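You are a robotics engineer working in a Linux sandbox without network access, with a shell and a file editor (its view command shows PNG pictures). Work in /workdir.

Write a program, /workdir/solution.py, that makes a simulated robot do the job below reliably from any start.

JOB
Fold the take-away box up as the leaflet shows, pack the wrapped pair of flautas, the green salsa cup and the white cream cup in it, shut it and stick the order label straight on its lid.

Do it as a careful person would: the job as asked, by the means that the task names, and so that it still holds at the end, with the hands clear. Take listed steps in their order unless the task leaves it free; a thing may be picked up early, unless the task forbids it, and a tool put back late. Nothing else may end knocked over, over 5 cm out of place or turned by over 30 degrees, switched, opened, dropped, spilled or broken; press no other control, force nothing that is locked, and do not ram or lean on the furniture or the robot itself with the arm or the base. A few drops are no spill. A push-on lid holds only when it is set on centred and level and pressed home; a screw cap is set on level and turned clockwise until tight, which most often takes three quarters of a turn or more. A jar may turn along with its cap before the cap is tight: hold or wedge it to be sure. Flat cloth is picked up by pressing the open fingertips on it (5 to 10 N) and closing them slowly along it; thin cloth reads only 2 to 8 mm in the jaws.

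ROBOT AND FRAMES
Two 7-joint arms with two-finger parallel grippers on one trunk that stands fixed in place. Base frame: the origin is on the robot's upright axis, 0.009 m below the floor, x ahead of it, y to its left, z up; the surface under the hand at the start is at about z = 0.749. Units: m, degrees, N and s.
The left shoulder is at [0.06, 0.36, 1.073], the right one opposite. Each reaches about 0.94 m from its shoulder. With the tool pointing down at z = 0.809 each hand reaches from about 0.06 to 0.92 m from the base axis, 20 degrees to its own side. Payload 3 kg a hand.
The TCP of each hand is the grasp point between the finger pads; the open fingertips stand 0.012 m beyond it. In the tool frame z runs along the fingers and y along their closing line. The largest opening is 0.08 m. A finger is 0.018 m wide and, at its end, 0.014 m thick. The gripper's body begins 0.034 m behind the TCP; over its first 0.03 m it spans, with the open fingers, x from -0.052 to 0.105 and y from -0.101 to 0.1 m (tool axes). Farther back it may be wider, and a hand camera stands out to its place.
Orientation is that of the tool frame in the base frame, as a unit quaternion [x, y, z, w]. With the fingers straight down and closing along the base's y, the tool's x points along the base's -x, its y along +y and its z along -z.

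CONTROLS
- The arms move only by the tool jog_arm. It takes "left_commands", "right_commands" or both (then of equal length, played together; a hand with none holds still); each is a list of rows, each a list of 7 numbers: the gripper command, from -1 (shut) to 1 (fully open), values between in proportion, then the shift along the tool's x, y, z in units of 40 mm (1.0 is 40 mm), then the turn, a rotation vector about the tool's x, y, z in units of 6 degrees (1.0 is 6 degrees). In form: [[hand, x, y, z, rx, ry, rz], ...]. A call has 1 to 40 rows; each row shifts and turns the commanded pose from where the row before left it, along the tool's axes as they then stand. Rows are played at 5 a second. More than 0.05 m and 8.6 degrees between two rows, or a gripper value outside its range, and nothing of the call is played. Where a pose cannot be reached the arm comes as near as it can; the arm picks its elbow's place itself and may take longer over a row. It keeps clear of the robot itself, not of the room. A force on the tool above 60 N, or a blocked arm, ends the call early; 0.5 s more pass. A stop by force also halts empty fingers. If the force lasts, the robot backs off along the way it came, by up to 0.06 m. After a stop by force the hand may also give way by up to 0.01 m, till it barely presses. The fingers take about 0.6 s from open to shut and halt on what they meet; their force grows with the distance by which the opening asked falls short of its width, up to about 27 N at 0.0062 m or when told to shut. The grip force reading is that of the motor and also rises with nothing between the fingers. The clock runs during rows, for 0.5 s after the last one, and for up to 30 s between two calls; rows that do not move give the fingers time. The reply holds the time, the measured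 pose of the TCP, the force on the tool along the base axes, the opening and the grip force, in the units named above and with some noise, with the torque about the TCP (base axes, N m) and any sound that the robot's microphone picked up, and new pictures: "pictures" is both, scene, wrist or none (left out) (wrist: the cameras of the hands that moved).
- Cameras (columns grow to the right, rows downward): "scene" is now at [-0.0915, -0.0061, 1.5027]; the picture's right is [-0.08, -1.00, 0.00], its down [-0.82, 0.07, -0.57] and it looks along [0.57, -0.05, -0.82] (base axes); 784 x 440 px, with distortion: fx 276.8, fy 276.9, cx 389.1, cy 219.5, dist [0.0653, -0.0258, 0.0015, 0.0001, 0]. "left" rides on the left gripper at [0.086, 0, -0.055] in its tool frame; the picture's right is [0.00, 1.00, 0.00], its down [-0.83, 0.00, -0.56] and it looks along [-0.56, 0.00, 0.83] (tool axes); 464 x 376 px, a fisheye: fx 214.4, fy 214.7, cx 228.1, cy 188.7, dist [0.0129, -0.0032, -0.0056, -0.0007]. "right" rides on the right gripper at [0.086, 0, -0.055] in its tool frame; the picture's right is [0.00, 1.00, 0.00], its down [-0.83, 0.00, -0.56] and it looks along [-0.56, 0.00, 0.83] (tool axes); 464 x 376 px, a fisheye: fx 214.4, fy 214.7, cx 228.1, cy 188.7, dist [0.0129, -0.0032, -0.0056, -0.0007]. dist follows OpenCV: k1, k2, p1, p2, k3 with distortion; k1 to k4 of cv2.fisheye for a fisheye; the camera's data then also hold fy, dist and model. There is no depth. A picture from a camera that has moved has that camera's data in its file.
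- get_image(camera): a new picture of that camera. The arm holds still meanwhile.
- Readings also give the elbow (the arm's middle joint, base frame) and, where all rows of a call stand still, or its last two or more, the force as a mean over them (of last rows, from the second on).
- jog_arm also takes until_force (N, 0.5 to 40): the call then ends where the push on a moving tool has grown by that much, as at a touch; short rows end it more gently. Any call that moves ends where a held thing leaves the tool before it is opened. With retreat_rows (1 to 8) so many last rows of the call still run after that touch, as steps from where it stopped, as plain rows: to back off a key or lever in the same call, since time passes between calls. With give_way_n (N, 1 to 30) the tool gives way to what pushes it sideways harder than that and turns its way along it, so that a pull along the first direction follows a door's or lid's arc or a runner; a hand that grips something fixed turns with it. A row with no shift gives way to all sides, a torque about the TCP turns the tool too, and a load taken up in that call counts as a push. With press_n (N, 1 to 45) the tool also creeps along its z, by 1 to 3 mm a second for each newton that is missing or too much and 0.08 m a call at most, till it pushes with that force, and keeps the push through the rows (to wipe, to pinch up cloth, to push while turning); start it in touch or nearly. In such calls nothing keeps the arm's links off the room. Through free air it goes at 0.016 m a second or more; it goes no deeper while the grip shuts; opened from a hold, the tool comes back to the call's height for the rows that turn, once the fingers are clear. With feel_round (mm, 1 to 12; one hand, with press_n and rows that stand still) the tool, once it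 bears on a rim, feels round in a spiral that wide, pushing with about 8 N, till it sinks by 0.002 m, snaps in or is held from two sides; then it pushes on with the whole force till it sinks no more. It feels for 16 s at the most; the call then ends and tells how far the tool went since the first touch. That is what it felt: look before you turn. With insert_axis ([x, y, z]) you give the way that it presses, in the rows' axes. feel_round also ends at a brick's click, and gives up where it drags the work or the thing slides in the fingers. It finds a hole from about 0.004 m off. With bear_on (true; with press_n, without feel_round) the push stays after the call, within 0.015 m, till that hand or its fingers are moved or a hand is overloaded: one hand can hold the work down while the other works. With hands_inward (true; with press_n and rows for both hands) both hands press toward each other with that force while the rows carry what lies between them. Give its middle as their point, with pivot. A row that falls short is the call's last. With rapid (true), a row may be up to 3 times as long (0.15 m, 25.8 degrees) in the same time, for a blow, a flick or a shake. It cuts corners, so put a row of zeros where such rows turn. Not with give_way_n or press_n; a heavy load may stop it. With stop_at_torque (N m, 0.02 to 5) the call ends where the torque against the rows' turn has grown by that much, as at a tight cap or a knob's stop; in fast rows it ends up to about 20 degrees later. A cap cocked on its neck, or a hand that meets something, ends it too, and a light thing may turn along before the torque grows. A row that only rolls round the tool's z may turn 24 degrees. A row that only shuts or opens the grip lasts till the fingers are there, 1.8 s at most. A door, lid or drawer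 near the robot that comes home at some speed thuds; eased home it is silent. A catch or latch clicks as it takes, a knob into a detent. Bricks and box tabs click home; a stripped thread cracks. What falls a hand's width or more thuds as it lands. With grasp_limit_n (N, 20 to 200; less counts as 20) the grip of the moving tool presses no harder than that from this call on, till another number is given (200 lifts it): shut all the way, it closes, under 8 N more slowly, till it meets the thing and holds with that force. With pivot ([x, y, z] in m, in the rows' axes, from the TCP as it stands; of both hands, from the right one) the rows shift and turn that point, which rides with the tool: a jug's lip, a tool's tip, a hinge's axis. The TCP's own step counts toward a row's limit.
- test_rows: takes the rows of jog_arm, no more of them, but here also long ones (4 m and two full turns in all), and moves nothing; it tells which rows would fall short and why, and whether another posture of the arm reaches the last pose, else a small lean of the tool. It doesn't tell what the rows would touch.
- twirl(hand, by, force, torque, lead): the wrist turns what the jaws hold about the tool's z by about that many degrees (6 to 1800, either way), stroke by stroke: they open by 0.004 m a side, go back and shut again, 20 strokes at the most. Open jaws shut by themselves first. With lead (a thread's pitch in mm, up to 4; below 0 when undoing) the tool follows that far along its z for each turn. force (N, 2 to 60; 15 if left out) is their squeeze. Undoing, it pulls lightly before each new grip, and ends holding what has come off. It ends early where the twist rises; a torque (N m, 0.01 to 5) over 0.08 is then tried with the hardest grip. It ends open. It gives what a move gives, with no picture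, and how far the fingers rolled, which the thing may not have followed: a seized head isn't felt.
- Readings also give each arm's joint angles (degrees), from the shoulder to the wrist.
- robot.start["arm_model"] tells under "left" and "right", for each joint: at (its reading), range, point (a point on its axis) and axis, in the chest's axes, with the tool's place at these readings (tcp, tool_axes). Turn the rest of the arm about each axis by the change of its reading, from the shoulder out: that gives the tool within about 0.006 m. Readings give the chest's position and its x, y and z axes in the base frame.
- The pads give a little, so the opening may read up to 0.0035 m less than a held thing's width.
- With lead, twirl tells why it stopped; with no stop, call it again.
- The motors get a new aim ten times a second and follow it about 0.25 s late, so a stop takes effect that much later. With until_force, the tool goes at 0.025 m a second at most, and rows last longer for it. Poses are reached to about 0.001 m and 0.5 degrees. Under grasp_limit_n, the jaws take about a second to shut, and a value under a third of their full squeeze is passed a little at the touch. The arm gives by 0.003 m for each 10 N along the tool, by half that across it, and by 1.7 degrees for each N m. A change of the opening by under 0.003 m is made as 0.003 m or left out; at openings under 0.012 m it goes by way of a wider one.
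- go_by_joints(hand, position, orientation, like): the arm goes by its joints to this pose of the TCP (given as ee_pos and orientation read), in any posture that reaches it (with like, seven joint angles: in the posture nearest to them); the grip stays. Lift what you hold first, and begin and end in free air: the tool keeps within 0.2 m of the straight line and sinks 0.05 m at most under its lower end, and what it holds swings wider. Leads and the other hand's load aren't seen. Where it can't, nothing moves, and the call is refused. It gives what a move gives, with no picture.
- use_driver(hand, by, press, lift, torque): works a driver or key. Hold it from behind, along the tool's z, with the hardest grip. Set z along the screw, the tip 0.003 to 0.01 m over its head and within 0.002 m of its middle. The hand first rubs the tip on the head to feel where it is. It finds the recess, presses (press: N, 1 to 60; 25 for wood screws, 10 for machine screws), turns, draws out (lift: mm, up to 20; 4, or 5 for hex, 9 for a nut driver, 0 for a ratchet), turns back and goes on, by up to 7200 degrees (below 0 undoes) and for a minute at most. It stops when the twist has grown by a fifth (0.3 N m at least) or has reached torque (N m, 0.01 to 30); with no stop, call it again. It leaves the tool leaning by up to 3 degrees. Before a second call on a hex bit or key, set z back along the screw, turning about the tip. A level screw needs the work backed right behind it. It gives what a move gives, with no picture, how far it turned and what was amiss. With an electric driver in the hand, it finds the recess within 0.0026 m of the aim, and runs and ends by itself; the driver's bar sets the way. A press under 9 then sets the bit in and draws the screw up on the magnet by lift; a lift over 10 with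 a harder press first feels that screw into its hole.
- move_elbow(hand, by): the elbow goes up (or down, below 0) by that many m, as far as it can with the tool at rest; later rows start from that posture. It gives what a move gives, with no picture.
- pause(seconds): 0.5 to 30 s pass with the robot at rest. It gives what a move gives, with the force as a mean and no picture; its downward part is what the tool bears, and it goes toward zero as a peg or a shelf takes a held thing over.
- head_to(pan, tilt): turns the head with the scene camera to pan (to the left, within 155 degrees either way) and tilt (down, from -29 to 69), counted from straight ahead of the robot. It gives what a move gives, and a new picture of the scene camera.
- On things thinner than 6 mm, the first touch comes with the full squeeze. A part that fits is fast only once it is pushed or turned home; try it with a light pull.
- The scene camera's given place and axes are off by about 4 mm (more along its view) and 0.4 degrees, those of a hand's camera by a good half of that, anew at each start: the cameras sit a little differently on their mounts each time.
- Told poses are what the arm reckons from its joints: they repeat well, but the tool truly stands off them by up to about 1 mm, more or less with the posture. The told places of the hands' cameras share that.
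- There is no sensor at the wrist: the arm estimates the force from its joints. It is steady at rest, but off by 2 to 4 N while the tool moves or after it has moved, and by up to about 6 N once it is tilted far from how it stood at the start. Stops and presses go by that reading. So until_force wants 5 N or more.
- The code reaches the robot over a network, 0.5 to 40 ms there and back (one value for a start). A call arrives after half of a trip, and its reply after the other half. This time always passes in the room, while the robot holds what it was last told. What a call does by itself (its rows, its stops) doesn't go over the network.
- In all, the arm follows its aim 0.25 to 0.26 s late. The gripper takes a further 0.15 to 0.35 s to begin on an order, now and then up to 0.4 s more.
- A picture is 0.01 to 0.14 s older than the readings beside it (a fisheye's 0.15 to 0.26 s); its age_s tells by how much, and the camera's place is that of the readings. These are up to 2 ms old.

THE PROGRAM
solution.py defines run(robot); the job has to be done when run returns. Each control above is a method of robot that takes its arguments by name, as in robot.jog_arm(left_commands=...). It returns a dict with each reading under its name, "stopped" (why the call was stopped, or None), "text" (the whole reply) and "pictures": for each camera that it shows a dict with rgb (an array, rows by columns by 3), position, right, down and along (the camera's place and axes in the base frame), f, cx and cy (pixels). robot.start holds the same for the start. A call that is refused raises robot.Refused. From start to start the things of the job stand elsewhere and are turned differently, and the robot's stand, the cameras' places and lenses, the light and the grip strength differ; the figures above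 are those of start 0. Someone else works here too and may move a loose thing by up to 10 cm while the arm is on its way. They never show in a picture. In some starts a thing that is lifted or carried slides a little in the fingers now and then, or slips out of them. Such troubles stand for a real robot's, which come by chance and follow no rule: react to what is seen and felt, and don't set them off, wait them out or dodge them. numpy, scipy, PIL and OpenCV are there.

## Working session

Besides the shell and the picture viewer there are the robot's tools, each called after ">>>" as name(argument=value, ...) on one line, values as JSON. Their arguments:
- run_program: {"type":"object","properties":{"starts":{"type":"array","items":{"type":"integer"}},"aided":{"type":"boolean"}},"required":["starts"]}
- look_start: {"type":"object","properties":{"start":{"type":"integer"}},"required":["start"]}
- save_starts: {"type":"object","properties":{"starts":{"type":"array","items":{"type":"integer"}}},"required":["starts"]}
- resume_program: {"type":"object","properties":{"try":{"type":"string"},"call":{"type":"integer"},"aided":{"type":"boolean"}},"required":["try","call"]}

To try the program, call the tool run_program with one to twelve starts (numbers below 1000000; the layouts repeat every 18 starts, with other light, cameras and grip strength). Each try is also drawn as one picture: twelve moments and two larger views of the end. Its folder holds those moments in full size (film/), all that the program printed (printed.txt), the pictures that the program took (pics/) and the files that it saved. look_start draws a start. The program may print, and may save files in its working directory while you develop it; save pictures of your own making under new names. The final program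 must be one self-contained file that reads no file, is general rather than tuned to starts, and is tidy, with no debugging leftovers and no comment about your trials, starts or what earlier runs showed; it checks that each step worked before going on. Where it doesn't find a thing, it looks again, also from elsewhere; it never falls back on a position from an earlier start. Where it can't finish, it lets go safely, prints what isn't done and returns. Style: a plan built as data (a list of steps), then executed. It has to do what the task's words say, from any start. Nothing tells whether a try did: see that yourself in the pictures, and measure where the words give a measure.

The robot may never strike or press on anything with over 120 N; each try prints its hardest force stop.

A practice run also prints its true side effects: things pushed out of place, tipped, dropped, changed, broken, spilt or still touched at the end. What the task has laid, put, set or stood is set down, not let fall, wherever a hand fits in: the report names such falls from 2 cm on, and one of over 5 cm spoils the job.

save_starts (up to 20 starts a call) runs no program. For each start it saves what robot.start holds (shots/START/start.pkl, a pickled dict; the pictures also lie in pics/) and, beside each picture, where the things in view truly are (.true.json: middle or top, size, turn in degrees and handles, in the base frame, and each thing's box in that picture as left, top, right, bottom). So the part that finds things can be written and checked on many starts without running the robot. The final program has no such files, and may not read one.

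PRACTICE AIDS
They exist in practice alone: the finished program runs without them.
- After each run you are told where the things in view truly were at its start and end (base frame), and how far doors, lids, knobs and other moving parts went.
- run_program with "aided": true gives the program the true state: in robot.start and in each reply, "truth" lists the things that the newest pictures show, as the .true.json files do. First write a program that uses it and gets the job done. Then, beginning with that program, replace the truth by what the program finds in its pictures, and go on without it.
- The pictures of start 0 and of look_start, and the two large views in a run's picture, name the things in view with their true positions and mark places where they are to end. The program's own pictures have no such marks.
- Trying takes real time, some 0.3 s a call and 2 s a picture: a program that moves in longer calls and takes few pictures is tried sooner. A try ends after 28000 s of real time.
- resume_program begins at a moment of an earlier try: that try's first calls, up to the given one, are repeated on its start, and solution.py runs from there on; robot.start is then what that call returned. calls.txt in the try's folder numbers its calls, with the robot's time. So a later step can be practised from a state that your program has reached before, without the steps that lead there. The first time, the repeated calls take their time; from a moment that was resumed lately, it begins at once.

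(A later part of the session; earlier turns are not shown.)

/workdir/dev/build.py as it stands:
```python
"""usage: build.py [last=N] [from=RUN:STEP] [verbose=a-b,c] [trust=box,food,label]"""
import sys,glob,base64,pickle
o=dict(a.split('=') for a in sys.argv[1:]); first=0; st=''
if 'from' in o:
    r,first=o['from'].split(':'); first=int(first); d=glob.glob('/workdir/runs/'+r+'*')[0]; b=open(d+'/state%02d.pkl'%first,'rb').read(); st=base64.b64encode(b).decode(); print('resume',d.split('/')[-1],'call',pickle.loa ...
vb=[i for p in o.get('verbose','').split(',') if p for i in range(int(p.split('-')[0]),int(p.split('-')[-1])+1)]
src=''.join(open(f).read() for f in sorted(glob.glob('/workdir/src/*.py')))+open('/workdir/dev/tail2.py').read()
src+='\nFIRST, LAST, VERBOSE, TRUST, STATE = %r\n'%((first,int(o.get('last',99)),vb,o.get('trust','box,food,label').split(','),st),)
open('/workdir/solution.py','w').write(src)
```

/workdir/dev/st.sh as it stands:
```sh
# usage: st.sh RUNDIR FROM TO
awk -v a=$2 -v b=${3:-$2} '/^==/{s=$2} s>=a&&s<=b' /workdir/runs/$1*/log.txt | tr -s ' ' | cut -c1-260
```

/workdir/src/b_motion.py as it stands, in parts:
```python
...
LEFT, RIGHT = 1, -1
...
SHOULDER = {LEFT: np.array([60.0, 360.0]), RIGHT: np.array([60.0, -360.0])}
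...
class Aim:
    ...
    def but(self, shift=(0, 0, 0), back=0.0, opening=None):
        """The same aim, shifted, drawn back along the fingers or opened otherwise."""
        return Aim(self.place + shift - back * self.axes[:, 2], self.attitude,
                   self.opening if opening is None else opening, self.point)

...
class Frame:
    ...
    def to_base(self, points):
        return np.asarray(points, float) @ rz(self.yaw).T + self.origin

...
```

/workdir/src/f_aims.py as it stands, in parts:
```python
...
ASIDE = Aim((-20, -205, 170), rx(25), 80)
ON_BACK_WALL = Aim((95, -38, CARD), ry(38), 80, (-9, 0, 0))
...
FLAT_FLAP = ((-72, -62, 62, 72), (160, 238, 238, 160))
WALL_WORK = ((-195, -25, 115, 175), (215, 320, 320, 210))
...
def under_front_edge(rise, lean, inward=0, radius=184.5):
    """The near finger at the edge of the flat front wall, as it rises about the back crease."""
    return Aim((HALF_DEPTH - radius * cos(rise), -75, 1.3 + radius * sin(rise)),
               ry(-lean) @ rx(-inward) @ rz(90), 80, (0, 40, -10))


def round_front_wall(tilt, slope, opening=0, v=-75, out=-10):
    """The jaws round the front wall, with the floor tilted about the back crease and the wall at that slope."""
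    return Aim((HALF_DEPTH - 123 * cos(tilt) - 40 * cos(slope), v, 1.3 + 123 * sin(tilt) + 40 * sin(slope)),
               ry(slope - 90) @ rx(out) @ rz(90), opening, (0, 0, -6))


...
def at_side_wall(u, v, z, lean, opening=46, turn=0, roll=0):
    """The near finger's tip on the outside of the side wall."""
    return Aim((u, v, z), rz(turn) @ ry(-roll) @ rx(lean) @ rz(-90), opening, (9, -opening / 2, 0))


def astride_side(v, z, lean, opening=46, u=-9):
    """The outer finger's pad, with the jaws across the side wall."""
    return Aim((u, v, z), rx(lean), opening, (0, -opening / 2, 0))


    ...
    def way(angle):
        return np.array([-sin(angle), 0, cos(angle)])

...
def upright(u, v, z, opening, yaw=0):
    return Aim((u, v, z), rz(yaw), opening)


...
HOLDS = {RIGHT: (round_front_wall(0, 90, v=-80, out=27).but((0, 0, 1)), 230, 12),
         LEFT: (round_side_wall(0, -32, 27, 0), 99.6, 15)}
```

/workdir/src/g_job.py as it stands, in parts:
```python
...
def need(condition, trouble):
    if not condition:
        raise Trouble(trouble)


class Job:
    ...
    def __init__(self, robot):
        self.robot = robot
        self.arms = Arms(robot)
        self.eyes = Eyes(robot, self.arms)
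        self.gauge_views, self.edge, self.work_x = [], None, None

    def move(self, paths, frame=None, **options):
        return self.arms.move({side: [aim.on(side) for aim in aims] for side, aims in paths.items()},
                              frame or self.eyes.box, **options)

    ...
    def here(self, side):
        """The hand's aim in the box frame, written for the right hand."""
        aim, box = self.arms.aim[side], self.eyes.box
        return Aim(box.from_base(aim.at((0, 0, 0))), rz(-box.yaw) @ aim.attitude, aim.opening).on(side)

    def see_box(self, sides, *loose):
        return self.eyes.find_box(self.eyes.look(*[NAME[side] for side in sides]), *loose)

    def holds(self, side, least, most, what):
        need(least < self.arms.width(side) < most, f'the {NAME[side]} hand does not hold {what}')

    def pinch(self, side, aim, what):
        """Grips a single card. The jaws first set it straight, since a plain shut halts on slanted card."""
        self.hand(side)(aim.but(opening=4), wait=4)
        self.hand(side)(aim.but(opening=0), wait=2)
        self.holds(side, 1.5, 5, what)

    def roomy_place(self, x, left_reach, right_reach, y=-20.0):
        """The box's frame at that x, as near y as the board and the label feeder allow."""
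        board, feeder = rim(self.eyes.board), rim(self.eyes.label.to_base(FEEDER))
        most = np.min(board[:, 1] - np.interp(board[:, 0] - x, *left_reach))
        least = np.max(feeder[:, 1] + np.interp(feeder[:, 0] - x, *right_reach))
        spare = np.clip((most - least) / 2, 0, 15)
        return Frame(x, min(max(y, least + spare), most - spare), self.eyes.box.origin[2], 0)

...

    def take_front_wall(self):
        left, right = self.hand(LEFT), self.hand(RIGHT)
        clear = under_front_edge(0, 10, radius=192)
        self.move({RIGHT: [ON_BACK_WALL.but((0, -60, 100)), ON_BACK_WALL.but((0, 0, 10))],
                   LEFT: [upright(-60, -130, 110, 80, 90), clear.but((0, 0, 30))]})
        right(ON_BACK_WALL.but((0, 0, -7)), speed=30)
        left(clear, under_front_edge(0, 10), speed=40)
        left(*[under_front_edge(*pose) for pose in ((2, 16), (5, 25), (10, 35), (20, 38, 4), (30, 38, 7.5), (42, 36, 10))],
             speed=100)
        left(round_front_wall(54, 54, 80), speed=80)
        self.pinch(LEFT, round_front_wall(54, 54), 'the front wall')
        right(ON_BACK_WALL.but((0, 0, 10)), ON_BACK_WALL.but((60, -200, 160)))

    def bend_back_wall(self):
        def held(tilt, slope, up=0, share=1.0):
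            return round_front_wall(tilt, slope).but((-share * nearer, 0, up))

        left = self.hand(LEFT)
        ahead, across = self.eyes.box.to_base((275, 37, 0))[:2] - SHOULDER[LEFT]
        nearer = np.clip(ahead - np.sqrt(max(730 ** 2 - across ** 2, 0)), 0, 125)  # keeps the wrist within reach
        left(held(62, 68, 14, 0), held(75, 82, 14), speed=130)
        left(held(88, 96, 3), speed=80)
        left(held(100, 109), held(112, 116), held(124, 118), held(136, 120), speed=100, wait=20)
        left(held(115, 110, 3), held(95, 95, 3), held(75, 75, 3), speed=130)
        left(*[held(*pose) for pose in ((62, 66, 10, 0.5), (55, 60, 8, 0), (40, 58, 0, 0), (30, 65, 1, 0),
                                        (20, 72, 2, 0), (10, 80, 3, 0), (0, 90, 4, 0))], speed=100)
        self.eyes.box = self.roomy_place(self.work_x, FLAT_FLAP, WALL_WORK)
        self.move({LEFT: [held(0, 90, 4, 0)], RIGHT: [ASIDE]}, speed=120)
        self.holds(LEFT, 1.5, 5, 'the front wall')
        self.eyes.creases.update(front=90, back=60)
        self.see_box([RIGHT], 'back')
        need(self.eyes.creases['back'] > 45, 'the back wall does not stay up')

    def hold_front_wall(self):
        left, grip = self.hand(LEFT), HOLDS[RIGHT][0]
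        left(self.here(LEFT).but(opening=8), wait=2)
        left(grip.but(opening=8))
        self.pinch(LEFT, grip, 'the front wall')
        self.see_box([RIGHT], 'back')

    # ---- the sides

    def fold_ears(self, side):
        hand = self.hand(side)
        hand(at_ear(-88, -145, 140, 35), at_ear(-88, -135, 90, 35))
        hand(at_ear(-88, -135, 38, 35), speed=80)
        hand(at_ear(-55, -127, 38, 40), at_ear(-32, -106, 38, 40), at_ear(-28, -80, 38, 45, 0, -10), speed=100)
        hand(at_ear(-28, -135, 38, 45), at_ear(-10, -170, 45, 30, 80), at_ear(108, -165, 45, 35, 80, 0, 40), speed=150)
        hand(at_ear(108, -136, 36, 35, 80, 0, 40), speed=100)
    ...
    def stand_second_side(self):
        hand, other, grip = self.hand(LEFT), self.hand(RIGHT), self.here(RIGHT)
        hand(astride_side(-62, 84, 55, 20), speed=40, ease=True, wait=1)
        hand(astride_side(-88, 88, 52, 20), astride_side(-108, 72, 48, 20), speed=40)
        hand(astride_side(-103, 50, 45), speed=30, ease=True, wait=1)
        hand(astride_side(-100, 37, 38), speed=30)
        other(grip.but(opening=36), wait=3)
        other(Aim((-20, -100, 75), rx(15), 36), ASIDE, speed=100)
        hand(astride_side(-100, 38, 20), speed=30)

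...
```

View /workdir/runs/069_start2/film.png

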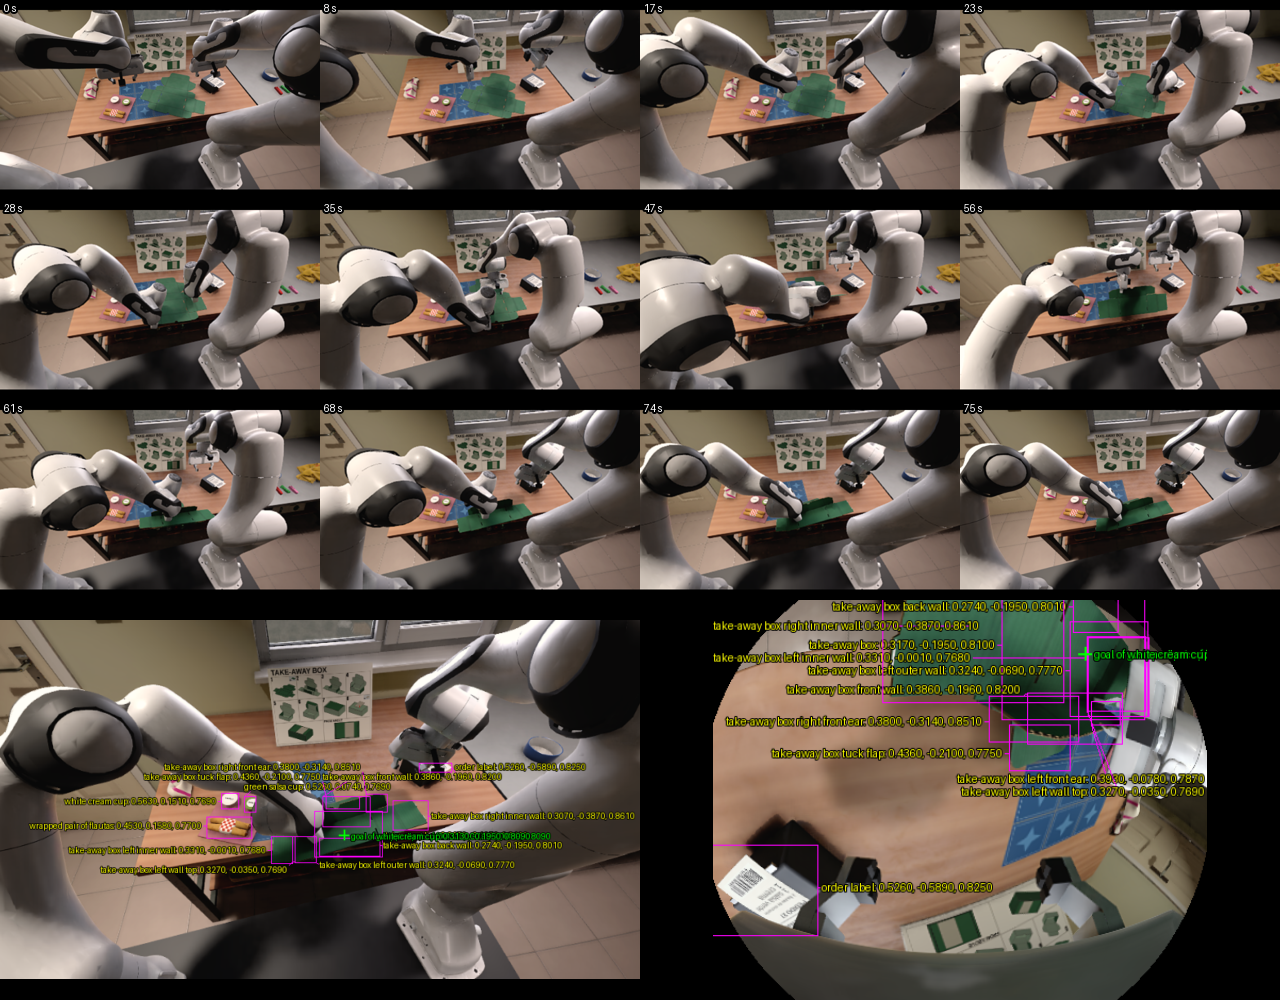

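```bash
cd /workdir && ls runs/066_start14 runs/067_start14 | head -60; ls tmp/*.py dev; grep -n "def stand_second" -A12 runs/066_start14/*.py runs/067_start14/*.py 2>/dev/null; cat tmp/e46.py | tail -40
```

```text
runs/066_start14:
calls.txt
film
film.png
joints.txt
log.txt
look000.pkl
look001.pkl
pics
printed.txt
solution.py
state08.pkl
state09.pkl
state10.pkl
state11.pkl
state12.pkl
state13.pkl
state14.pkl

runs/067_start14:
calls.txt
film
film.png
joints.txt
log.txt
look000.pkl
look001.pkl
look002.pkl
look003.pkl
look004.pkl
look005.pkl
look006.pkl
look007.pkl
look008.pkl
look009.pkl
look010.pkl
look011.pkl
pics
printed.txt
solution.py
state00.pkl
state01.pkl
state02.pkl
state03.pkl
state04.pkl
state05.pkl
state06.pkl
state07.pkl
state08.pkl
state09.pkl
state10.pkl
state11.pkl
state12.pkl
tmp/bd.py
tmp/e23.py
tmp/e24.py
tmp/e25.py
tmp/e26.py
tmp/e33.py
tmp/e34.py
tmp/e36.py
tmp/e37.py
tmp/e38.py
tmp/e41.py
tmp/e42.py
tmp/e43.py
tmp/e44.py
tmp/e46.py
tmp/e50.py
tmp/e51.py
tmp/e52.py
tmp/e53.py
tmp/e54.py
tmp/e55.py
tmp/e57.py
tmp/e58.py
tmp/e59.py
tmp/e61.py
tmp/ed.py
tmp/first.py
tmp/first2.py
tmp/keep.py
tmp/lay.py
tmp/lib.py
tmp/lib2.py
tmp/lib3.py
tmp/s.py
tmp/spot.py
tmp/swept.py
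tmp/v1.py
tmp/v2.py
tmp/v3.py

dev:
att.py
build.py
cam.py
clr.py
cols.py
devtail.py
dry.sh
dry2.sh
dryall.sh
fake.py
fitnull.py
gik.py
jl.py
kin.py
last.sh
late.sh
lib0.py
lib1.py
lib2.py
mk.sh
mont.py
over.py
r1.py
r2.py
r3.py
r4.py
st.sh
sum.sh
tail2.py
vt.py
runs/066_start14/solution.py:889:    def stand_second_side(self):
runs/066_start14/solution.py-890-        hand, other, grip = self.hand(LEFT), self.hand(RIGHT), self.here(RIGHT)
runs/066_start14/solution.py-891-        hand(at_side_wall(-16, -180, 62, 38), at_side_wall(-16, -160, 42, 48), speed=80)
runs/066_start14/solution.py-892-        hand(at_side_wall(-16, -130, 44, 55), at_side_wall(-16, -101, 50, 55, 46, -9),
runs/066_start14/solution.py-893-             at_side_wall(-18, -101, 50, 45, 46, -10, 40), speed=60)
runs/066_start14/solution.py-894-        hand(astride_side(-100, 50, 45), astride_side(-100, 36, 38), speed=40)
runs/066_start14/solution.py-895-        other(grip.but(opening=36), wait=3)
runs/066_start14/solution.py-896-        other(Aim((-20, -100, 75), rx(15), 36), ASIDE, speed=100)
runs/066_start14/solution.py-897-        hand(astride_side(-100, 38, 20), speed=30)
runs/066_start14/solution.py-898-
runs/066_start14/solution.py-899-    def lock_side(self, side, v):
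runs/066_start14/solution.py-900-        """Folds the inner wall down against the outer one and presses its tabs into the floor."""
runs/066_start14/solution.py-901-        hand, clicks = self.hand(side), self.arms.clicks
--
runs/067_start14/solution.py:966:    def stand_second_side(self):
runs/067_start14/solution.py-967-        hand, other, grip = self.hand(LEFT), self.hand(RIGHT), self.here(RIGHT)
runs/067_start14/solution.py-968-        hand(astride_side(-180, 62, 45), speed=80)
runs/067_start14/solution.py-969-        hand(astride_side(-135, 52, 45), astride_side(-100, 50, 45), astride_side(-100, 37, 38), speed=40)
runs/067_start14/solution.py-970-        other(grip.but(opening=36), wait=3)
runs/067_start14/solution.py-971-        other(Aim((-20, -100, 75), rx(15), 36), ASIDE, speed=100)
runs/067_start14/solution.py-972-        hand(astride_side(-100, 38, 20), speed=30)
runs/067_start14/solution.py-973-
runs/067_start14/solution.py-974-    def lock_side(self, side, v):
runs/067_start14/solution.py-975-        """Folds the inner wall down against the outer one and presses its tabs into the floor."""
runs/067_start14/solution.py-976-        hand, clicks = self.hand(side), self.arms.clicks
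runs/067_start14/solution.py-977-        hand(astride_side(v, 36, 3, 42), astride_side(v, 27, 0, 29), astride_side(-100, 25, 0, 29), speed=25, ease=True, wait=1)
runs/067_start14/solution.py-978-        for _ in range(3):
def main(robot):
    B = Dev(robot).setup(450, -38, 740, 0); h = LEFT
    g = lambda z, w, p=8, u=-20: Aim((u, -91, z), ry(p), w)
    M = lambda *a, **k: B.H(h, *[x.on(h) for x in a], **k)
    look = lambda: B.look(NAME[h])
    B.R(g(29, 30), speed=60); B.R(g(29, 0), wait=3)
    a = wall(90, w=50, v=-72, up=1, out=20).on(LEFT)
    B.L(a, wait=2); B.L(a.but(back=70)); look()
    B.L(a.but((0, 50, 20), back=70, opening=0)); B.settle_arm(LEFT, B.F.aim(ear(-88, -145, 140, 35).on(LEFT)), [10, 0, 8, 155, 90, 30, 15]); log('  ', B.reading['t'], B.reading['left_joint angles'])
    ears(B, LEFT); M(ear(-10, -180, 70, 40, 46), Aim((-40, -215, 170), rx(25), 46))
    up = lambda a: a.turned(rx(-15), (0, 99.6, 0))
    B.R(up(g(29, 0).on(LEFT)).on(LEFT), speed=60); look()
    M(up(pad(-245, 40, 37, u=-10)), up(pad(-245, -16, 37, u=-10)))
    M(up(pad(-217, -14, 40, u=-10)), up(flap(0, 42, 116, -10)), up(fork(12, 25, 46, 50)), up(fork(14, 30, 46)), speed=70); look()
    M(up(fork(14, 30)), speed=35, wait=1); look()
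    B.mv({h: [fork(40, 20).on(h)], -h: [g(29, 0)]}, speed=60); look()
    M(fork(58, 12), fork(75, 8), fork(90, 3), speed=80); look()
    M(pad(-100, 100, 25), speed=35); M(pad(-72, 96, 45), pad(-60, 82, 55), speed=80, wait=8); look()
    M(pad(-150, 110, 55), pad(-175, 130, 45), corner(-16, -180, 130, 46, 0, 0, 38), speed=150); look(); M(corner(-16, -180, 62, 46, 0, 0, 38), corner(-16, -160, 42, 46, 0, 0, 48), speed=80); look()
    M(corner(-16, -130, 44, 46, 0, 0, 55), corner(-16, -101, 50, 46, -9, 0, 55), speed=60); look()
    M(corner(-18, -101, 50, 46, -10, 40, 45), wait=2); look()
    M(pad(-100, 50, 45, 46, -9), pad(-100, 36, 38, 46, -9), speed=40); look()
    B.R(g(29, 36), wait=3); look(); B.R(Aim((-20, -100, 75), rx(15), 36), Aim((-30, -220, 150), rx(15), 36), speed=100); look()
    for lean, z, w in ((20, 38, 46), (4, 36, 42), (0, 27, 26), (7, 27, 17), (10, 27, 12), (0, 27, 9), (0, 27, 10)):
        M(pad(-100, z, lean, w, -9), speed=30, ease=True, wait=1); look()
    for z in (21, 18, 15):
        M(pad(-99.5, z, 0, 10, -9), speed=15, wait=2); look()
    M(pad(-110, z, 0, 30, -9), wait=3); M(pad(-110, 100, 0, 30, -9)); B.look(NAME[h], 'scene')
```

```bash
cd /workdir && cat dev/dryall.sh; wc -l dev/*.py; cat dev/dry2.py 2>/dev/null | head -150
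```

```text
# per layout: worst warning of each kind per step
mkdir -p /workdir/tmp/d; cd /workdir
for n in ${@:-$(seq 0 17)}; do echo $n; done | xargs -P2 -I{} sh -c 'mkdir -p tmp/d/{}; WD=/workdir/tmp/d/{} python dev/fake.py {} > tmp/d/{}.txt 2>&1'
python - $@ <<'P'
import re,sys
for n in sys.argv[1:] or range(18):
    w={};s=0;x=''
    for l in open(f'/workdir/tmp/d/{n}.txt'):
        if l.startswith('=='): s=int(l.split()[1]); what=l
        if 'TROUBLE' in l or 'Error' in l: x+=l
        for k,v,p in re.findall(r'(\w+):(-?\d+)\(([^)]*)\)',l):
            if k=='food' and 'pack' in what or k=='feeder' and 'take the label' in what and p[1]=='f': continue
            if (s,k) not in w or int(v)<w[s,k][0]: w[s,k]=(int(v),p)
    print(n,'|',' '.join('%d:%s%d(%s)'%(*k,*v) for k,v in w.items()),x)
P
   20 dev/att.py
    9 dev/build.py
   23 dev/cam.py
   22 dev/clr.py
   34 dev/cols.py
   60 dev/devtail.py
  143 dev/fake.py
   30 dev/fitnull.py
   23 dev/gik.py
    8 dev/jl.py
   26 dev/kin.py
   23 dev/lib0.py
   47 dev/lib1.py
   81 dev/lib2.py
   16 dev/mont.py
   13 dev/over.py
   37 dev/r1.py
   13 dev/r2.py
   13 dev/r3.py
   18 dev/r4.py
  130 dev/tail2.py
   37 dev/vt.py
  826 total
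```

```bash
cd /workdir && python - <<'P'
import re
p='src/g_job.py'; s=open(p).read()
a=s.index("    def take_front_wall(self):"); b=s.index("    # ---- the sides")
s=s[:a]+'''    def take_front_wall(self):
        """One hand holds the blank down; the nearer one lifts the overhanging front wall and grips it."""
        self.lifter = side = LEFT if self.eyes.box.origin[1] > 10 else RIGHT
        hand, other = self.hand(side), self.hand(-side)
        clear = under_front_edge(0, 10, radius=192)
        self.move({-side: [ON_BACK_WALL.but((0, -60, 100)), ON_BACK_WALL.but((0, 0, 10))],
                   side: [upright(-60, -130, 110, 80, 90), clear.but((0, 0, 30))]})
        other(ON_BACK_WALL.but((0, 0, -7)), speed=30)
        hand(clear, under_front_edge(0, 10), speed=40)
        hand(*[under_front_edge(*pose) for pose in ((2, 16), (5, 25), (10, 35), (20, 38, 4), (30, 38, 7.5), (42, 36, 10))],
             speed=100)
        hand(round_front_wall(54, 54, 80), speed=80)
        self.pinch(side, round_front_wall(54, 54), 'the front wall')
        other(ON_BACK_WALL.but((0, 0, 10)), ON_BACK_WALL.but((60, -200, 160)))

    def bend_back_wall(self):
        def held(tilt, slope, up=0, share=1.0):
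            return round_front_wall(tilt, slope).but((-share * nearer, 0, up))

        side, hand = self.lifter, self.hand(self.lifter)
        ahead, across = self.eyes.box.to_base((275, 37 * side, 0))[:2] - SHOULDER[side]
        nearer = np.clip(ahead - np.sqrt(max(730 ** 2 - across ** 2, 0)), 0, 30)  # keeps the wrist within reach
        hand(held(62, 68, 14, 0), held(75, 82, 14), speed=130)
        hand(held(88, 96, 3), speed=80)
        hand(held(100, 109), held(112, 116), held(124, 118), held(136, 120), speed=100, wait=20)
        hand(held(115, 110, 3), held(95, 95, 3), held(75, 75, 3), speed=130)
        hand(*[held(*pose) for pose in ((62, 66, 10, 0.5), (55, 60, 8, 0), (40, 58, 0, 0), (30, 65, 1, 0),
                                        (20, 72, 2, 0), (10, 80, 3, 0), (0, 90, 4, 0))], speed=100)
        self.eyes.box = self.roomy_place(self.work_x, FLAT_FLAP, WALL_WORK)
        self.move({side: [held(0, 90, 4, 0)], -side: [ASIDE]}, speed=120)
        hand(held(0, 90, 1, 0), speed=20)
        self.holds(side, 1.5, 5, 'the front wall')
        self.eyes.creases.update(front=90, back=60)
        self.see_box([-side], 'back')
        need(self.eyes.creases['back'] > 45, 'the back wall does not stay up')

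    def hold_front_wall(self):
        """The left hand takes the front wall so that it is out of the right one's way."""
        left, right, grip = self.hand(LEFT), self.hand(RIGHT), HOLDS[RIGHT][0]
        if self.lifter == LEFT:
            left(self.here(LEFT).but(opening=8), wait=2)
            left(grip.but(opening=8))
        else:
            left(grip.but(back=70, opening=24))
            left(grip.but(opening=24), speed=70)
        self.pinch(LEFT, grip, 'the front wall')
        if self.lifter == RIGHT:
            right(self.here(RIGHT).but(opening=24), wait=3)
            right(self.here(RIGHT).but((0, -10, 60)), ASIDE)
        self.see_box([RIGHT], 'back')

'''+s[b:]
a=s.index("        hand(astride_side(-62, 84, 55, 20)"); b=s.index("        other(grip.but(opening=36), wait=3)")
s=s[:a]+'''        hand(astride_side(-150, 110, 55), astride_side(-175, 130, 45), at_side_wall(-16, -180, 130, 38), speed=150)
        hand(at_side_wall(-16, -178, 66, 39), at_side_wall(-16, -160, 42, 48), speed=80)
        hand(at_side_wall(-16, -130, 44, 55), at_side_wall(-16, -101, 50, 55, 46, -9),
             at_side_wall(-18, -101, 50, 45, 46, -10, 40), speed=60)
        hand(astride_side(-100, 50, 45), astride_side(-100, 37, 38), speed=40)
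'''+s[b:]
s=s.replace("aim.but(opening=4), wait=4","aim.but(opening=2.2), wait=4")
s=s.replace("self.gauge_views, self.edge, self.work_x = [], None, None","self.gauge_views, self.edge, self.work_x, self.lifter = [], None, None, None")
open(p,'w').write(s)
P
python dev/build.py; time dev/dryall.sh; for n in $(seq 0 17); do echo -n "$n: "; awk '/^==/{s=$2} s==3' tmp/d/$n/log.txt | sed -n 4p; done
```

```text
0 | 2:joint1(r4) 2:IK-79() 2:platform0(rfA) 3:joint1(r4) 3:IK-18() 5:joint1(r4) 5:IK-59() 6:feeder12(rbody) 7:feeder9(rw7) 7:joint1(r6) 7:IK-153() 8:joint1(r1) 12:joint1(l5) 12:IK-48() 17:joint1(r2) 33:joint2(r2) 
1 | 2:table-51(lblock) 2:joint1(r4) 2:IK-79() 3:joint1(r7) 3:IK-803() 4:joint1(r6) 4:IK-86() 5:joint1(r5) 5:IK-86() 5:feeder-41(rw5) 6:joint1(r5) 6:feeder9(rbody) 6:IK-99() 7:joint1(r5) 7:IK-217() 7:table-30(rblock) 7:feeder-46(rw5) 8:joint2(r6) 9:joint3(r6) 11:arms-10(body/w5) 12:joint1(l5) 12:IK-108() 13:joint1(r5) 14:joint1(r5) 15:joint1(r5) 16:joint1(r5) 17:joint1(r5) 17:IK-279() 18:joint1(r5) 19:joint1(r5) 19:IK-14() 23:arms-39(body/w5) 24:joint1(r5) 24:IK-69() 25:joint1(r5) 26:joint1(r5) 27:joint1(r5) 28:joint1(r5) 28:IK-37() 29:arms-20(body/w5) 30:arms-33(cam/w5) 31:arms-47(body/w5) 31:joint1(r6) 31:IK-34() 32:joint1(r5) 32:IK-415() 33:joint1(r5) 33:IK-393() 33:table-26(rw5) 33:feeder-34(rfore2) 34:joint1(r5) 
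2 | 2:table-105(lblock) 2:joint1(r4) 2:IK-181() 3:joint1(r7) 3:IK-840() 4:joint1(r6) 4:IK-112() 5:joint1(r5) 5:IK-112() 5:feeder-46(rw5) 5:table-17(rblock) 6:joint1(r5) 6:feeder3(rbody) 6:IK-135() 7:joint1(r5) 7:IK-254() 7:table-35(rblock) 7:feeder-47(rw5) 8:joint3(r6) 11:joint3(r6) 11:arms-1(body/w5) 12:joint1(l5) 12:IK-157() 13:joint1(r5) 14:joint1(r5) 15:joint1(r5) 16:joint1(r5) 17:joint1(r5) 17:IK-350() 18:joint1(r5) 19:joint1(r5) 19:IK-40() 23:arms-31(body/w5) 24:joint1(r5) 24:IK-114() 25:joint1(r5) 26:joint1(r5) 27:joint1(r5) 28:joint1(r5) 28:IK-72() 29:arms-17(body/w5) 30:arms-35(body/w5) 31:arms-46(body/w5) 31:joint1(r5) 31:IK-71() 32:joint1(r5) 32:IK-788() 33:joint1(r6) 33:feeder-47(rw5) 33:IK-741() 33:table-34(rw5) 34:arms11(body/fA) 34:joint1(r5) 
3 | 2:joint1(r4) 7:feeder9(rw7) 12:joint1(l5) 12:IK-18() 25:joint1(l4) 25:IK-18() 26:joint1(l1) 33:joint3(r2) 34:joint1(l1) 
4 | 3:joint1(r1) 7:feeder12(rw7) 7:joint2(r5) 12:joint3(l5) 29:arms10(body/w7) 
5 | 2:joint1(r4) 2:IK-85() 3:joint1(r5) 3:IK-427() 4:joint1(r6) 4:IK-151() 5:joint1(r6) 5:arms-19(w5/fore) 5:IK-1145() 6:joint1(r5) 6:IK-508() 6:arms-4(w5/fore) 7:arms-20(w5/fore) 7:joint1(r5) 7:IK-515() 8:joint1(r5) 8:IK-524() 9:joint1(r5) 9:IK-518() 10:joint1(r5) 11:joint1(r5) 11:IK-510() 12:joint1(r5) 12:arms-99(fore/elb) 12:IK-509() 13:joint1(r5) 14:joint1(r5) 15:joint1(r5) 16:joint1(r5) 17:arms-59(fore/elb) 17:joint1(r5) 17:IK-377() 18:arms-1(fore/elb) 18:joint1(r5) 19:joint1(r5) 19:IK-525() 20:joint1(r5) 20:IK-520() 21:joint1(r4) 22:joint1(r4) 22:IK-505() 23:joint1(r5) 23:arms13(body/block) 24:joint1(r5) 24:IK-512() 25:joint1(r5) 25:arms-47(w7/elb) 26:joint1(r5) 26:arms-29(knob/elb) 27:joint1(r5) 27:arms-19(knob/elb) 28:joint1(r5) 28:IK-512() 29:joint1(r5) 29:IK-525() 30:joint1(r5) 31:joint1(r5) 31:IK-526() 32:joint1(r5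) 32:IK-579() 33:joint1(r5) 33:IK-377() 34:joint1(r5) 34:arms12(w7/fore) 
6 | 2:joint1(r4) 2:IK-25() 2:platform3(rfA) 3:joint1(r1) 12:joint1(l5) 12:IK-12() 26:joint1(l4) 26:IK-7() 32:joint2(r4) 33:joint1(r2) 
7 | 2:table-90(lblock) 2:joint4(r4) 2:IK-154() 12:joint1(l5) 12:IK-23() 13:joint2(l2) 33:joint2(r2) 
8 | 2:joint1(r4) 2:IK-2() 12:joint1(l5) 12:IK-19() 
9 | 3:joint1(r1) 5:joint3(r4) 7:feeder7(rw7) 7:joint1(r6) 7:IK-190() 8:joint1(r1) 12:joint1(l5) 12:IK-4() 17:joint1(r2) 
10 | 2:joint1(r6) 2:IK-8() 7:feeder9(rw7) 12:joint1(l5) 12:IK-36() 23:joint1(l1) 25:joint1(l1) 26:joint1(l1) 26:IK-21() 30:joint3(l1) 34:joint1(l1) 
11 | 12:joint3(l5) 
12 | 7:feeder8(rw7) 
13 | 7:feeder10(rw7) 7:joint1(r5) 7:IK-7() 12:joint4(l5) 33:table-7(rbody) 
14 | 2:joint1(r6) 7:feeder6(rw7) 12:joint1(l5) 12:IK-14() 
15 | 2:joint1(r4) 12:joint1(l5) 12:IK-37() 33:joint2(r2) 33:table-8(rbody) 
16 | 2:joint1(r4) 2:IK-28() 3:joint1(r6) 3:IK-729() 4:joint1(r6) 4:IK-51() 5:joint1(r5) 5:IK-51() 5:feeder-8(rfore2) 6:joint1(r5) 6:IK-45() 7:joint1(r5) 7:IK-162() 7:table-22(rblock) 7:feeder-33(rfore2) 8:joint1(r6) 9:joint3(r6) 11:arms-11(body/w5) 12:joint1(l5) 12:IK-69() 13:joint1(r5) 14:joint1(r5) 15:joint1(r5) 16:joint1(r5) 17:joint1(r5) 17:IK-250() 18:joint1(r5) 19:joint1(r5) 19:IK-5() 23:arms-38(body/w5) 24:joint1(r5) 24:IK-37() 25:joint1(r5) 26:joint1(r5) 27:joint1(r5) 28:joint1(r5) 28:IK-14() 30:arms-35(cam/w5) 31:arms-47(body/w5) 31:joint1(r6) 31:IK-20() 32:joint1(r5) 32:IK-693() 33:joint1(r5) 33:IK-616() 33:table-20(rw5) 33:feeder-35(rfore2) 34:joint1(r5) 
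17 | 2:joint1(r6) 2:IK-75() 3:joint2(r4) 7:feeder12(rw7) 7:joint1(r6) 7:IK-47() 8:joint1(r1) 12:joint1(l5) 12:IK-25() 13:joint2(l2) 17:joint1(r2) 
0:  t44 R[170 -75 121] w0.0  
1:  t45 R[170 -75 121] w0.0 joint:1(r6) IK:-803() 
2:  t45 R[170 -75 121] w0.0 joint:1(r6) IK:-840() 
3:  t46 R[170 -75 121] w0.0  
4:  t44 R[170 -75 121] w0.0 joint:1(r1) 
5:  t46 R[170 -75 121] w0.0 joint:1(r5) IK:-427() 
6:  t47 R[170 -75 121] w0.0  
7:  t47 R[170 -75 121] w0.0  
8:  t46 R[170 -75 121] w0.0  
9:  t46 R[170 -75 121] w0.0 joint:1(r1) 
10:  t46 R[170 -75 121] w0.0  
11:  t47 R[170 -75 121] w0.0  
12:  t46 R[140 -75 121] w0.0  
13:  t47 R[170 -75 121] w0.0  
14:  t43 R[170 -75 121] w0.0  
15:  t44 R[170 -75 121] w0.0  
16:  t44 R[170 -75 121] w0.0 joint:1(r6) IK:-729() 
17:  t45 R[170 -75 121] w0.0  
real	2m42.106s
user	5m13.882s
sys	0m2.274s
```

```bash
cd /workdir && ls runs/069_start2/film; dev/st.sh 069_start2 1 1; dev/st.sh 067_start2 1 4; python - <<'P'
from PIL import Image
import glob
f=sorted(glob.glob('/workdir/runs/069_start2/film/*'))
ims=[Image.open(f[i]) for i in (5,6,7,8)]
print(ims[0].size)
w,h=ims[0].size
o=Image.new('RGB',(1200,900))
for i,m in enumerate(ims):
    o.paste(m.crop((int(w*.27),int(h*.25),int(w*.72),int(h*.85))).resize((600,450)),(600*(i%2),450*(i//2)))
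o.save('/workdir/tmp/m.png')
P
```

```text
00_0s.png
01_8s.png
02_17s.png
03_23s.png
04_28s.png
05_35s.png
06_47s.png
07_56s.png
08_61s.png
09_68s.png
10_74s.png
11_75s.png
== 1 slide the flat box to the table edge @12
 t17 L[-85 161 130] w0.0 R[85 -161 130] w0.0 
 look 3 left right box[1 1 3] y1 t0 BW=3
 box [483 -249 -31] moved 0 err [-0.8 -0.7 -0.5] 
 t19 L[-85 161 25] w0.0 R[85 -161 25] w0.0 
 look 4 left right box[1 1 3] y1 t0 BW=3
 box [483 -249 -31] moved 1 err [-0.3 -0.5 -0.7] 
 t21 L[-85 161 7] w0.0 R[85 -161 7] w0.0 
 t23 L[-85 161 -10] d[-1 0 12] w0.0 R[85 -161 -10] d[-0 0 11] w0.0 stopped in row 5 (left hand): TOUCH 
 t24 L[-86 170 2] w0.0 R[85 -170 2] w0.0 
 gauge [ 483.2 -249.3 749.7 -30.6] err [-0.8 -0.3 -0.3 -0.6] [ 1.1 0.6 -0.5 -0.4 -0.4 0.1] [-0.1 0.7 -2.2 -0.2 -0. 0. ]
 t26 L[-75 151 -0] w0.0 F[-5 10 5] R[75 -151 -1] d[1 -2 1] w0.0 F[4 -6 2] 
 t28 L[364 -76 749] w0.0 F[3 9 3] R[490 -389 749] d[1 -2 1] w0.0 F[1 -6 0] 
 t30 L[-81 157 130] w0.0 R[81 -157 130] w0.0 
 look 5 left right box[1 0 1] y0 t0
 box [427 -233 -4] moved 1 err [-0.8 -0.6 -0.4] 
== 1 slide the flat box to the table edge @12
 t17 L[-85 161 130] w0.0 R[85 -161 130] w0.0 
 look 3 left right box[0 1 3] y1 t0 BW=3
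 box [483 -249 -30] moved 0 err [-0.8 -0.7 -0.5] 
 t19 L[-85 161 25] w0.0 R[85 -161 25] w0.0 
 look 4 left right box[1 1 3] y0 t0 BW=3
 box [483 -249 -31] moved 1 err [-0.2 -0.6 -0.6] 
 t21 L[-85 161 7] w0.0 R[85 -161 7] w0.0 
 t23 L[-85 161 -10] d[-0 0 12] w0.0 R[85 -161 -10] d[0 0 11] w0.0 stopped in row 5 (right hand): TOUCH 
 t24 L[-85 170 2] w0.0 F[-3 4 5] R[85 -169 2] w0.0 F[-2 -1 6] 
 gauge [ 483.3 -249.4 749.8 -30.6] err [-0.7 -0.4 -0.2 -0.6] [ 1. 0.7 -0.6 -0.4 -0.4 0.1] [-0.1 0.6 -2.2 -0.2 -0. 0. ]
 t26 L[-75 151 -1] d[-1 2 1] w0.0 F[-5 9 4] R[75 -151 -1] d[0 -2 1] w0.0 F[3 -6 3] 
 t28 L[364 -76 749] d[0 2 1] w0.0 F[3 10 3] R[490 -389 749] d[1 -2 1] w0.0 F[1 -7 1] 
 t30 L[-81 157 130] w0.0 R[81 -157 130] w0.0 
 look 5 left right box[1 0 1] y-0 t0
 box [427 -232 -5] moved 1 err [-1.2 -0.6 0.3] 
== 2 take the front wall @29
 t35 R[95 -38 13] w80.1 L[-130 75 31] w80.1 
 t37 R[95 -38 -4] d[0 0 7] w79.8 F[-7 -1 21] 
 t38 L[-123 75 1] w80.1 
 t41 L[-76 75 125] w80.1 F[-2 6 -1] 
 t42 L[-34 75 133] w80.1 
 t44 L[-34 75 133] w2.8 
 t46 R[155 -238 163] w80.1 
== 3 bend the back and front walls up @36
 t47 L[-101 75 174] w2.8 
 t48 L[-64 75 167] w2.8 
 t54 L[45 75 121] d[-1 0 3] w2.8 
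 t57 L[-106 75 162] d[-2 1 3] w2.8 F[1 4 6] 
 t60 L[-62 75 45] d[-0 0 2] w2.8 
 t62 L[-62 75 45] w2.8 R[-20 -205 170] w80.1 
 look 6 right box[1 1 2] y0 t0 BW=62
 box [451 -208 -0] moved 1 err [ 0.2 -0.6 -0.2] BW 62/62
== 4 hold the front wall @44
 t64 L[-63 75 39] w9.0 g3 
 t66 L[-62 80 42] w9.0 g3 
 t72 L[-62 80 42] w9.0 g4 
TROUBLE the left hand does not hold the front wall
 look 7 left right box[14 4 1] y1 t0 BW=62 FW=74
(640, 400)
```

View /workdir/tmp/m.png

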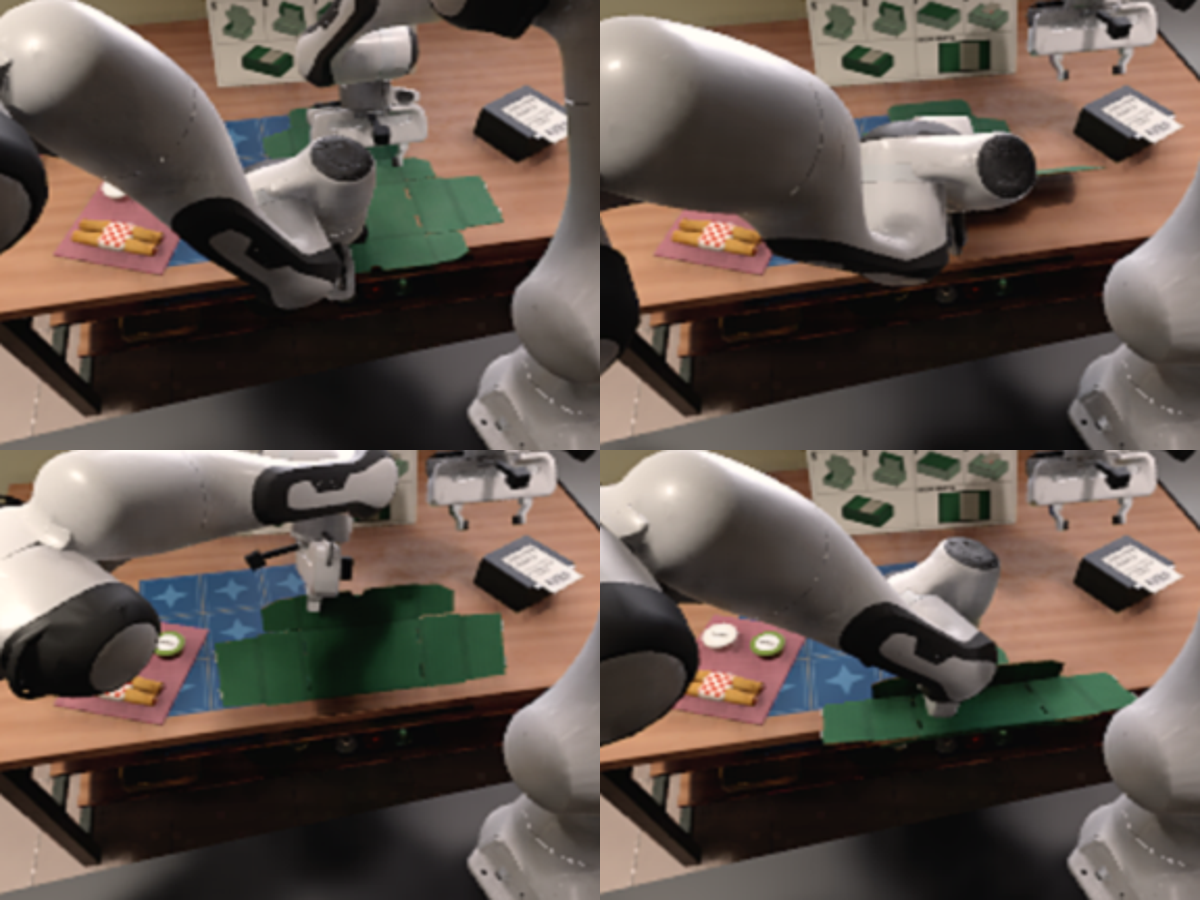

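```bash
cd /workdir && python - <<'P'
p='src/g_job.py'; s=open(p).read()
old=open('runs/069_start14/solution.py').read()
a=s.index("    def take_front_wall(self):"); b=s.index("    # ---- the sides")
s=s[:a]+old[old.index("    def take_front_wall(self):"):old.index("    # ---- the sides")]+s[b:]
s=s.replace("self.gauge_views, self.edge, self.work_x, self.lifter = [], None, None, None","self.gauge_views, self.edge, self.work_x = [], None, None")
s=s.replace('''        left(held(115, 110, 3), held(95, 95, 3), held(75, 75, 3), speed=130)
        left(*[held(*pose) for pose in ((62, 66, 10, 0.5), (55, 60, 8, 0), (40, 58, 0, 0), (30, 65, 1, 0),
                                        (20, 72, 2, 0), (10, 80, 3, 0), (0, 90, 4, 0))], speed=100)
''','''        left(held(115, 106, 3), held(95, 88, 5), held(75, 70, 5), speed=130)
        left(*[held(*pose) for pose in ((55, 58, 2), (48, 56, 8, 0), (40, 58, 0, 0), (30, 65, 1, 0),
                                        (20, 72, 2, 0), (10, 80, 3, 0), (0, 90, 4, 0))], speed=100)
''')
a=s.index("        hand(astride_side(-150, 110, 55), astride_side(-175, 130, 45), at_side_wall(-16"); b=s.index("        other(grip.but(opening=36), wait=3)")
s=s[:a]+'''        hand(astride_side(-150, 110, 55), astride_side(-215, 125, 35), speed=150)
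        hand(astride_side(-215, 66, 35), astride_side(-160, 58, 45), speed=80)
        hand(astride_side(-130, 50, 45), astride_side(-100, 50, 45), astride_side(-100, 37, 38), speed=40)
'''+s[b:]
open(p,'w').write(s)
P
grep -h "LOW" runs/049*/log.txt runs/049*/printed.txt 2>/dev/null | cut -c1-200 | sed -n 4,14p; python dev/build.py last=13; time dev/dryall.sh 0 1 2 5 7 10 12 16
```

```text
      box [ 1. -2.  2.] y0 t0 BW^86 LBE=89 LFE=89 LIW=4 LOW=87 LWT=5 RFE=90 RIW=100 ROW=90 RWT=80
      box [ 2. -2.  1.] y0 t0 BW^87 LBE=90 LFE=90 LIW=9 LOW=90 LWT=71 RFE=90 RIW=100 ROW=90 RWT=80
      box [ 1. -2.  1.] y0 t0 BW^87 LBE=84 LFE=85 LOW=47 LWT=36 RBE=90 RFE=90 RIW=100 ROW=90 RWT=80
      box [ 1. -2.  2.] y0 t0 BW^88 LBE=89 LOW=88 LWT=36 RBE=90 RFE=90 RIW=100 ROW=90 RWT=80
      box [ 1. -2.  2.] y0 t0 BW^88 LBE=89 LFE=89 LOW=88 LWT=36 RFE=90 RIW=100 ROW=90 RWT=80
      box [ 0. -1.  1.] y0 t0 BW^88 LBE=89 LFE=89 LIW=9 LOW=89 LWT=86 RFE=90 RIW=101 ROW=90 RWT=80
      box [ 0. -2.  1.] y0 t0 BW^88 LBE=89 LFE=89 LIW=9 LOW=89 LWT=86 RFE=90 RIW=100 ROW=90 RWT=80
      box [ 0. -2.  1.] y0 t0 BW=87 FW=88 LBE=89 LFE=89 LIW=8 LOW=88 LWT=88
      box [-1. -8.  1.] y0 t0 BW=87 FW=88 LBE=90 LFE=90 LIW=11 LOW=90 LWT=99
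      box [ 0. -9.  1.] y0 t0 BW=87 FW=88 LBE=90 LFE=90 LIW=35 LOW=90 LWT=100
      box [ 0. -2.  1.] y0 t0 BW=87 FW=88 LBE=90 LFE=90 LIW=59 LOW=90 LWT=99 RWT=80
0 | 2:platform5(lfB) 5:joint1(r4) 5:IK-7() 6:feeder12(rbody) 7:feeder9(rw7) 
1 | 6:feeder12(rbody) 
2 | 7:feeder-4(rw7) 
5 | 5:joint3(r4) 6:feeder12(rbody) 7:feeder6(rw7) 
7 |  
10 | 7:feeder9(rw7) 
12 | 7:feeder8(rw7) 
16 |  
real	0m32.577s
user	1m3.336s
sys	0m0.897s
```

```bash
cd /workdir && python - <<'P'
p='src/g_job.py'; s=open(p).read()
s=s.replace('''        left(held(115, 106, 3), held(95, 88, 5), held(75, 70, 5), speed=130)
        left(*[held(*pose) for pose in ((55, 58, 2), (48, 56, 8, 0), (40, 58, 0, 0), (30, 65, 1, 0),
''','''        left(held(115, 100, 2), held(95, 81, 3), held(75, 62, 2), held(60, 54, 1), speed=130)
        left(*[held(*pose) for pose in ((48, 54, 1), (46, 54, 6, 0), (40, 58, 0, 0), (30, 65, 1, 0),
''')
s=s.replace("astride_side(-215, 125, 35)","astride_side(-228, 125, 35)").replace("astride_side(-215, 66, 35)","astride_side(-228, 64, 35)")
open(p,'w').write(s)
P
python dev/build.py last=4; dev/dryall.sh; python dev/build.py
```

```text
0 | 2:platform5(lfB) 
1 |  
2 |  
3 |  
4 |  
5 |  
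6 | 2:platform6(lbody) 
7 |  
8 |  
9 |  
10 |  
11 |  
12 |  
13 |  
14 |  
15 |  
16 |  
17 |  
```

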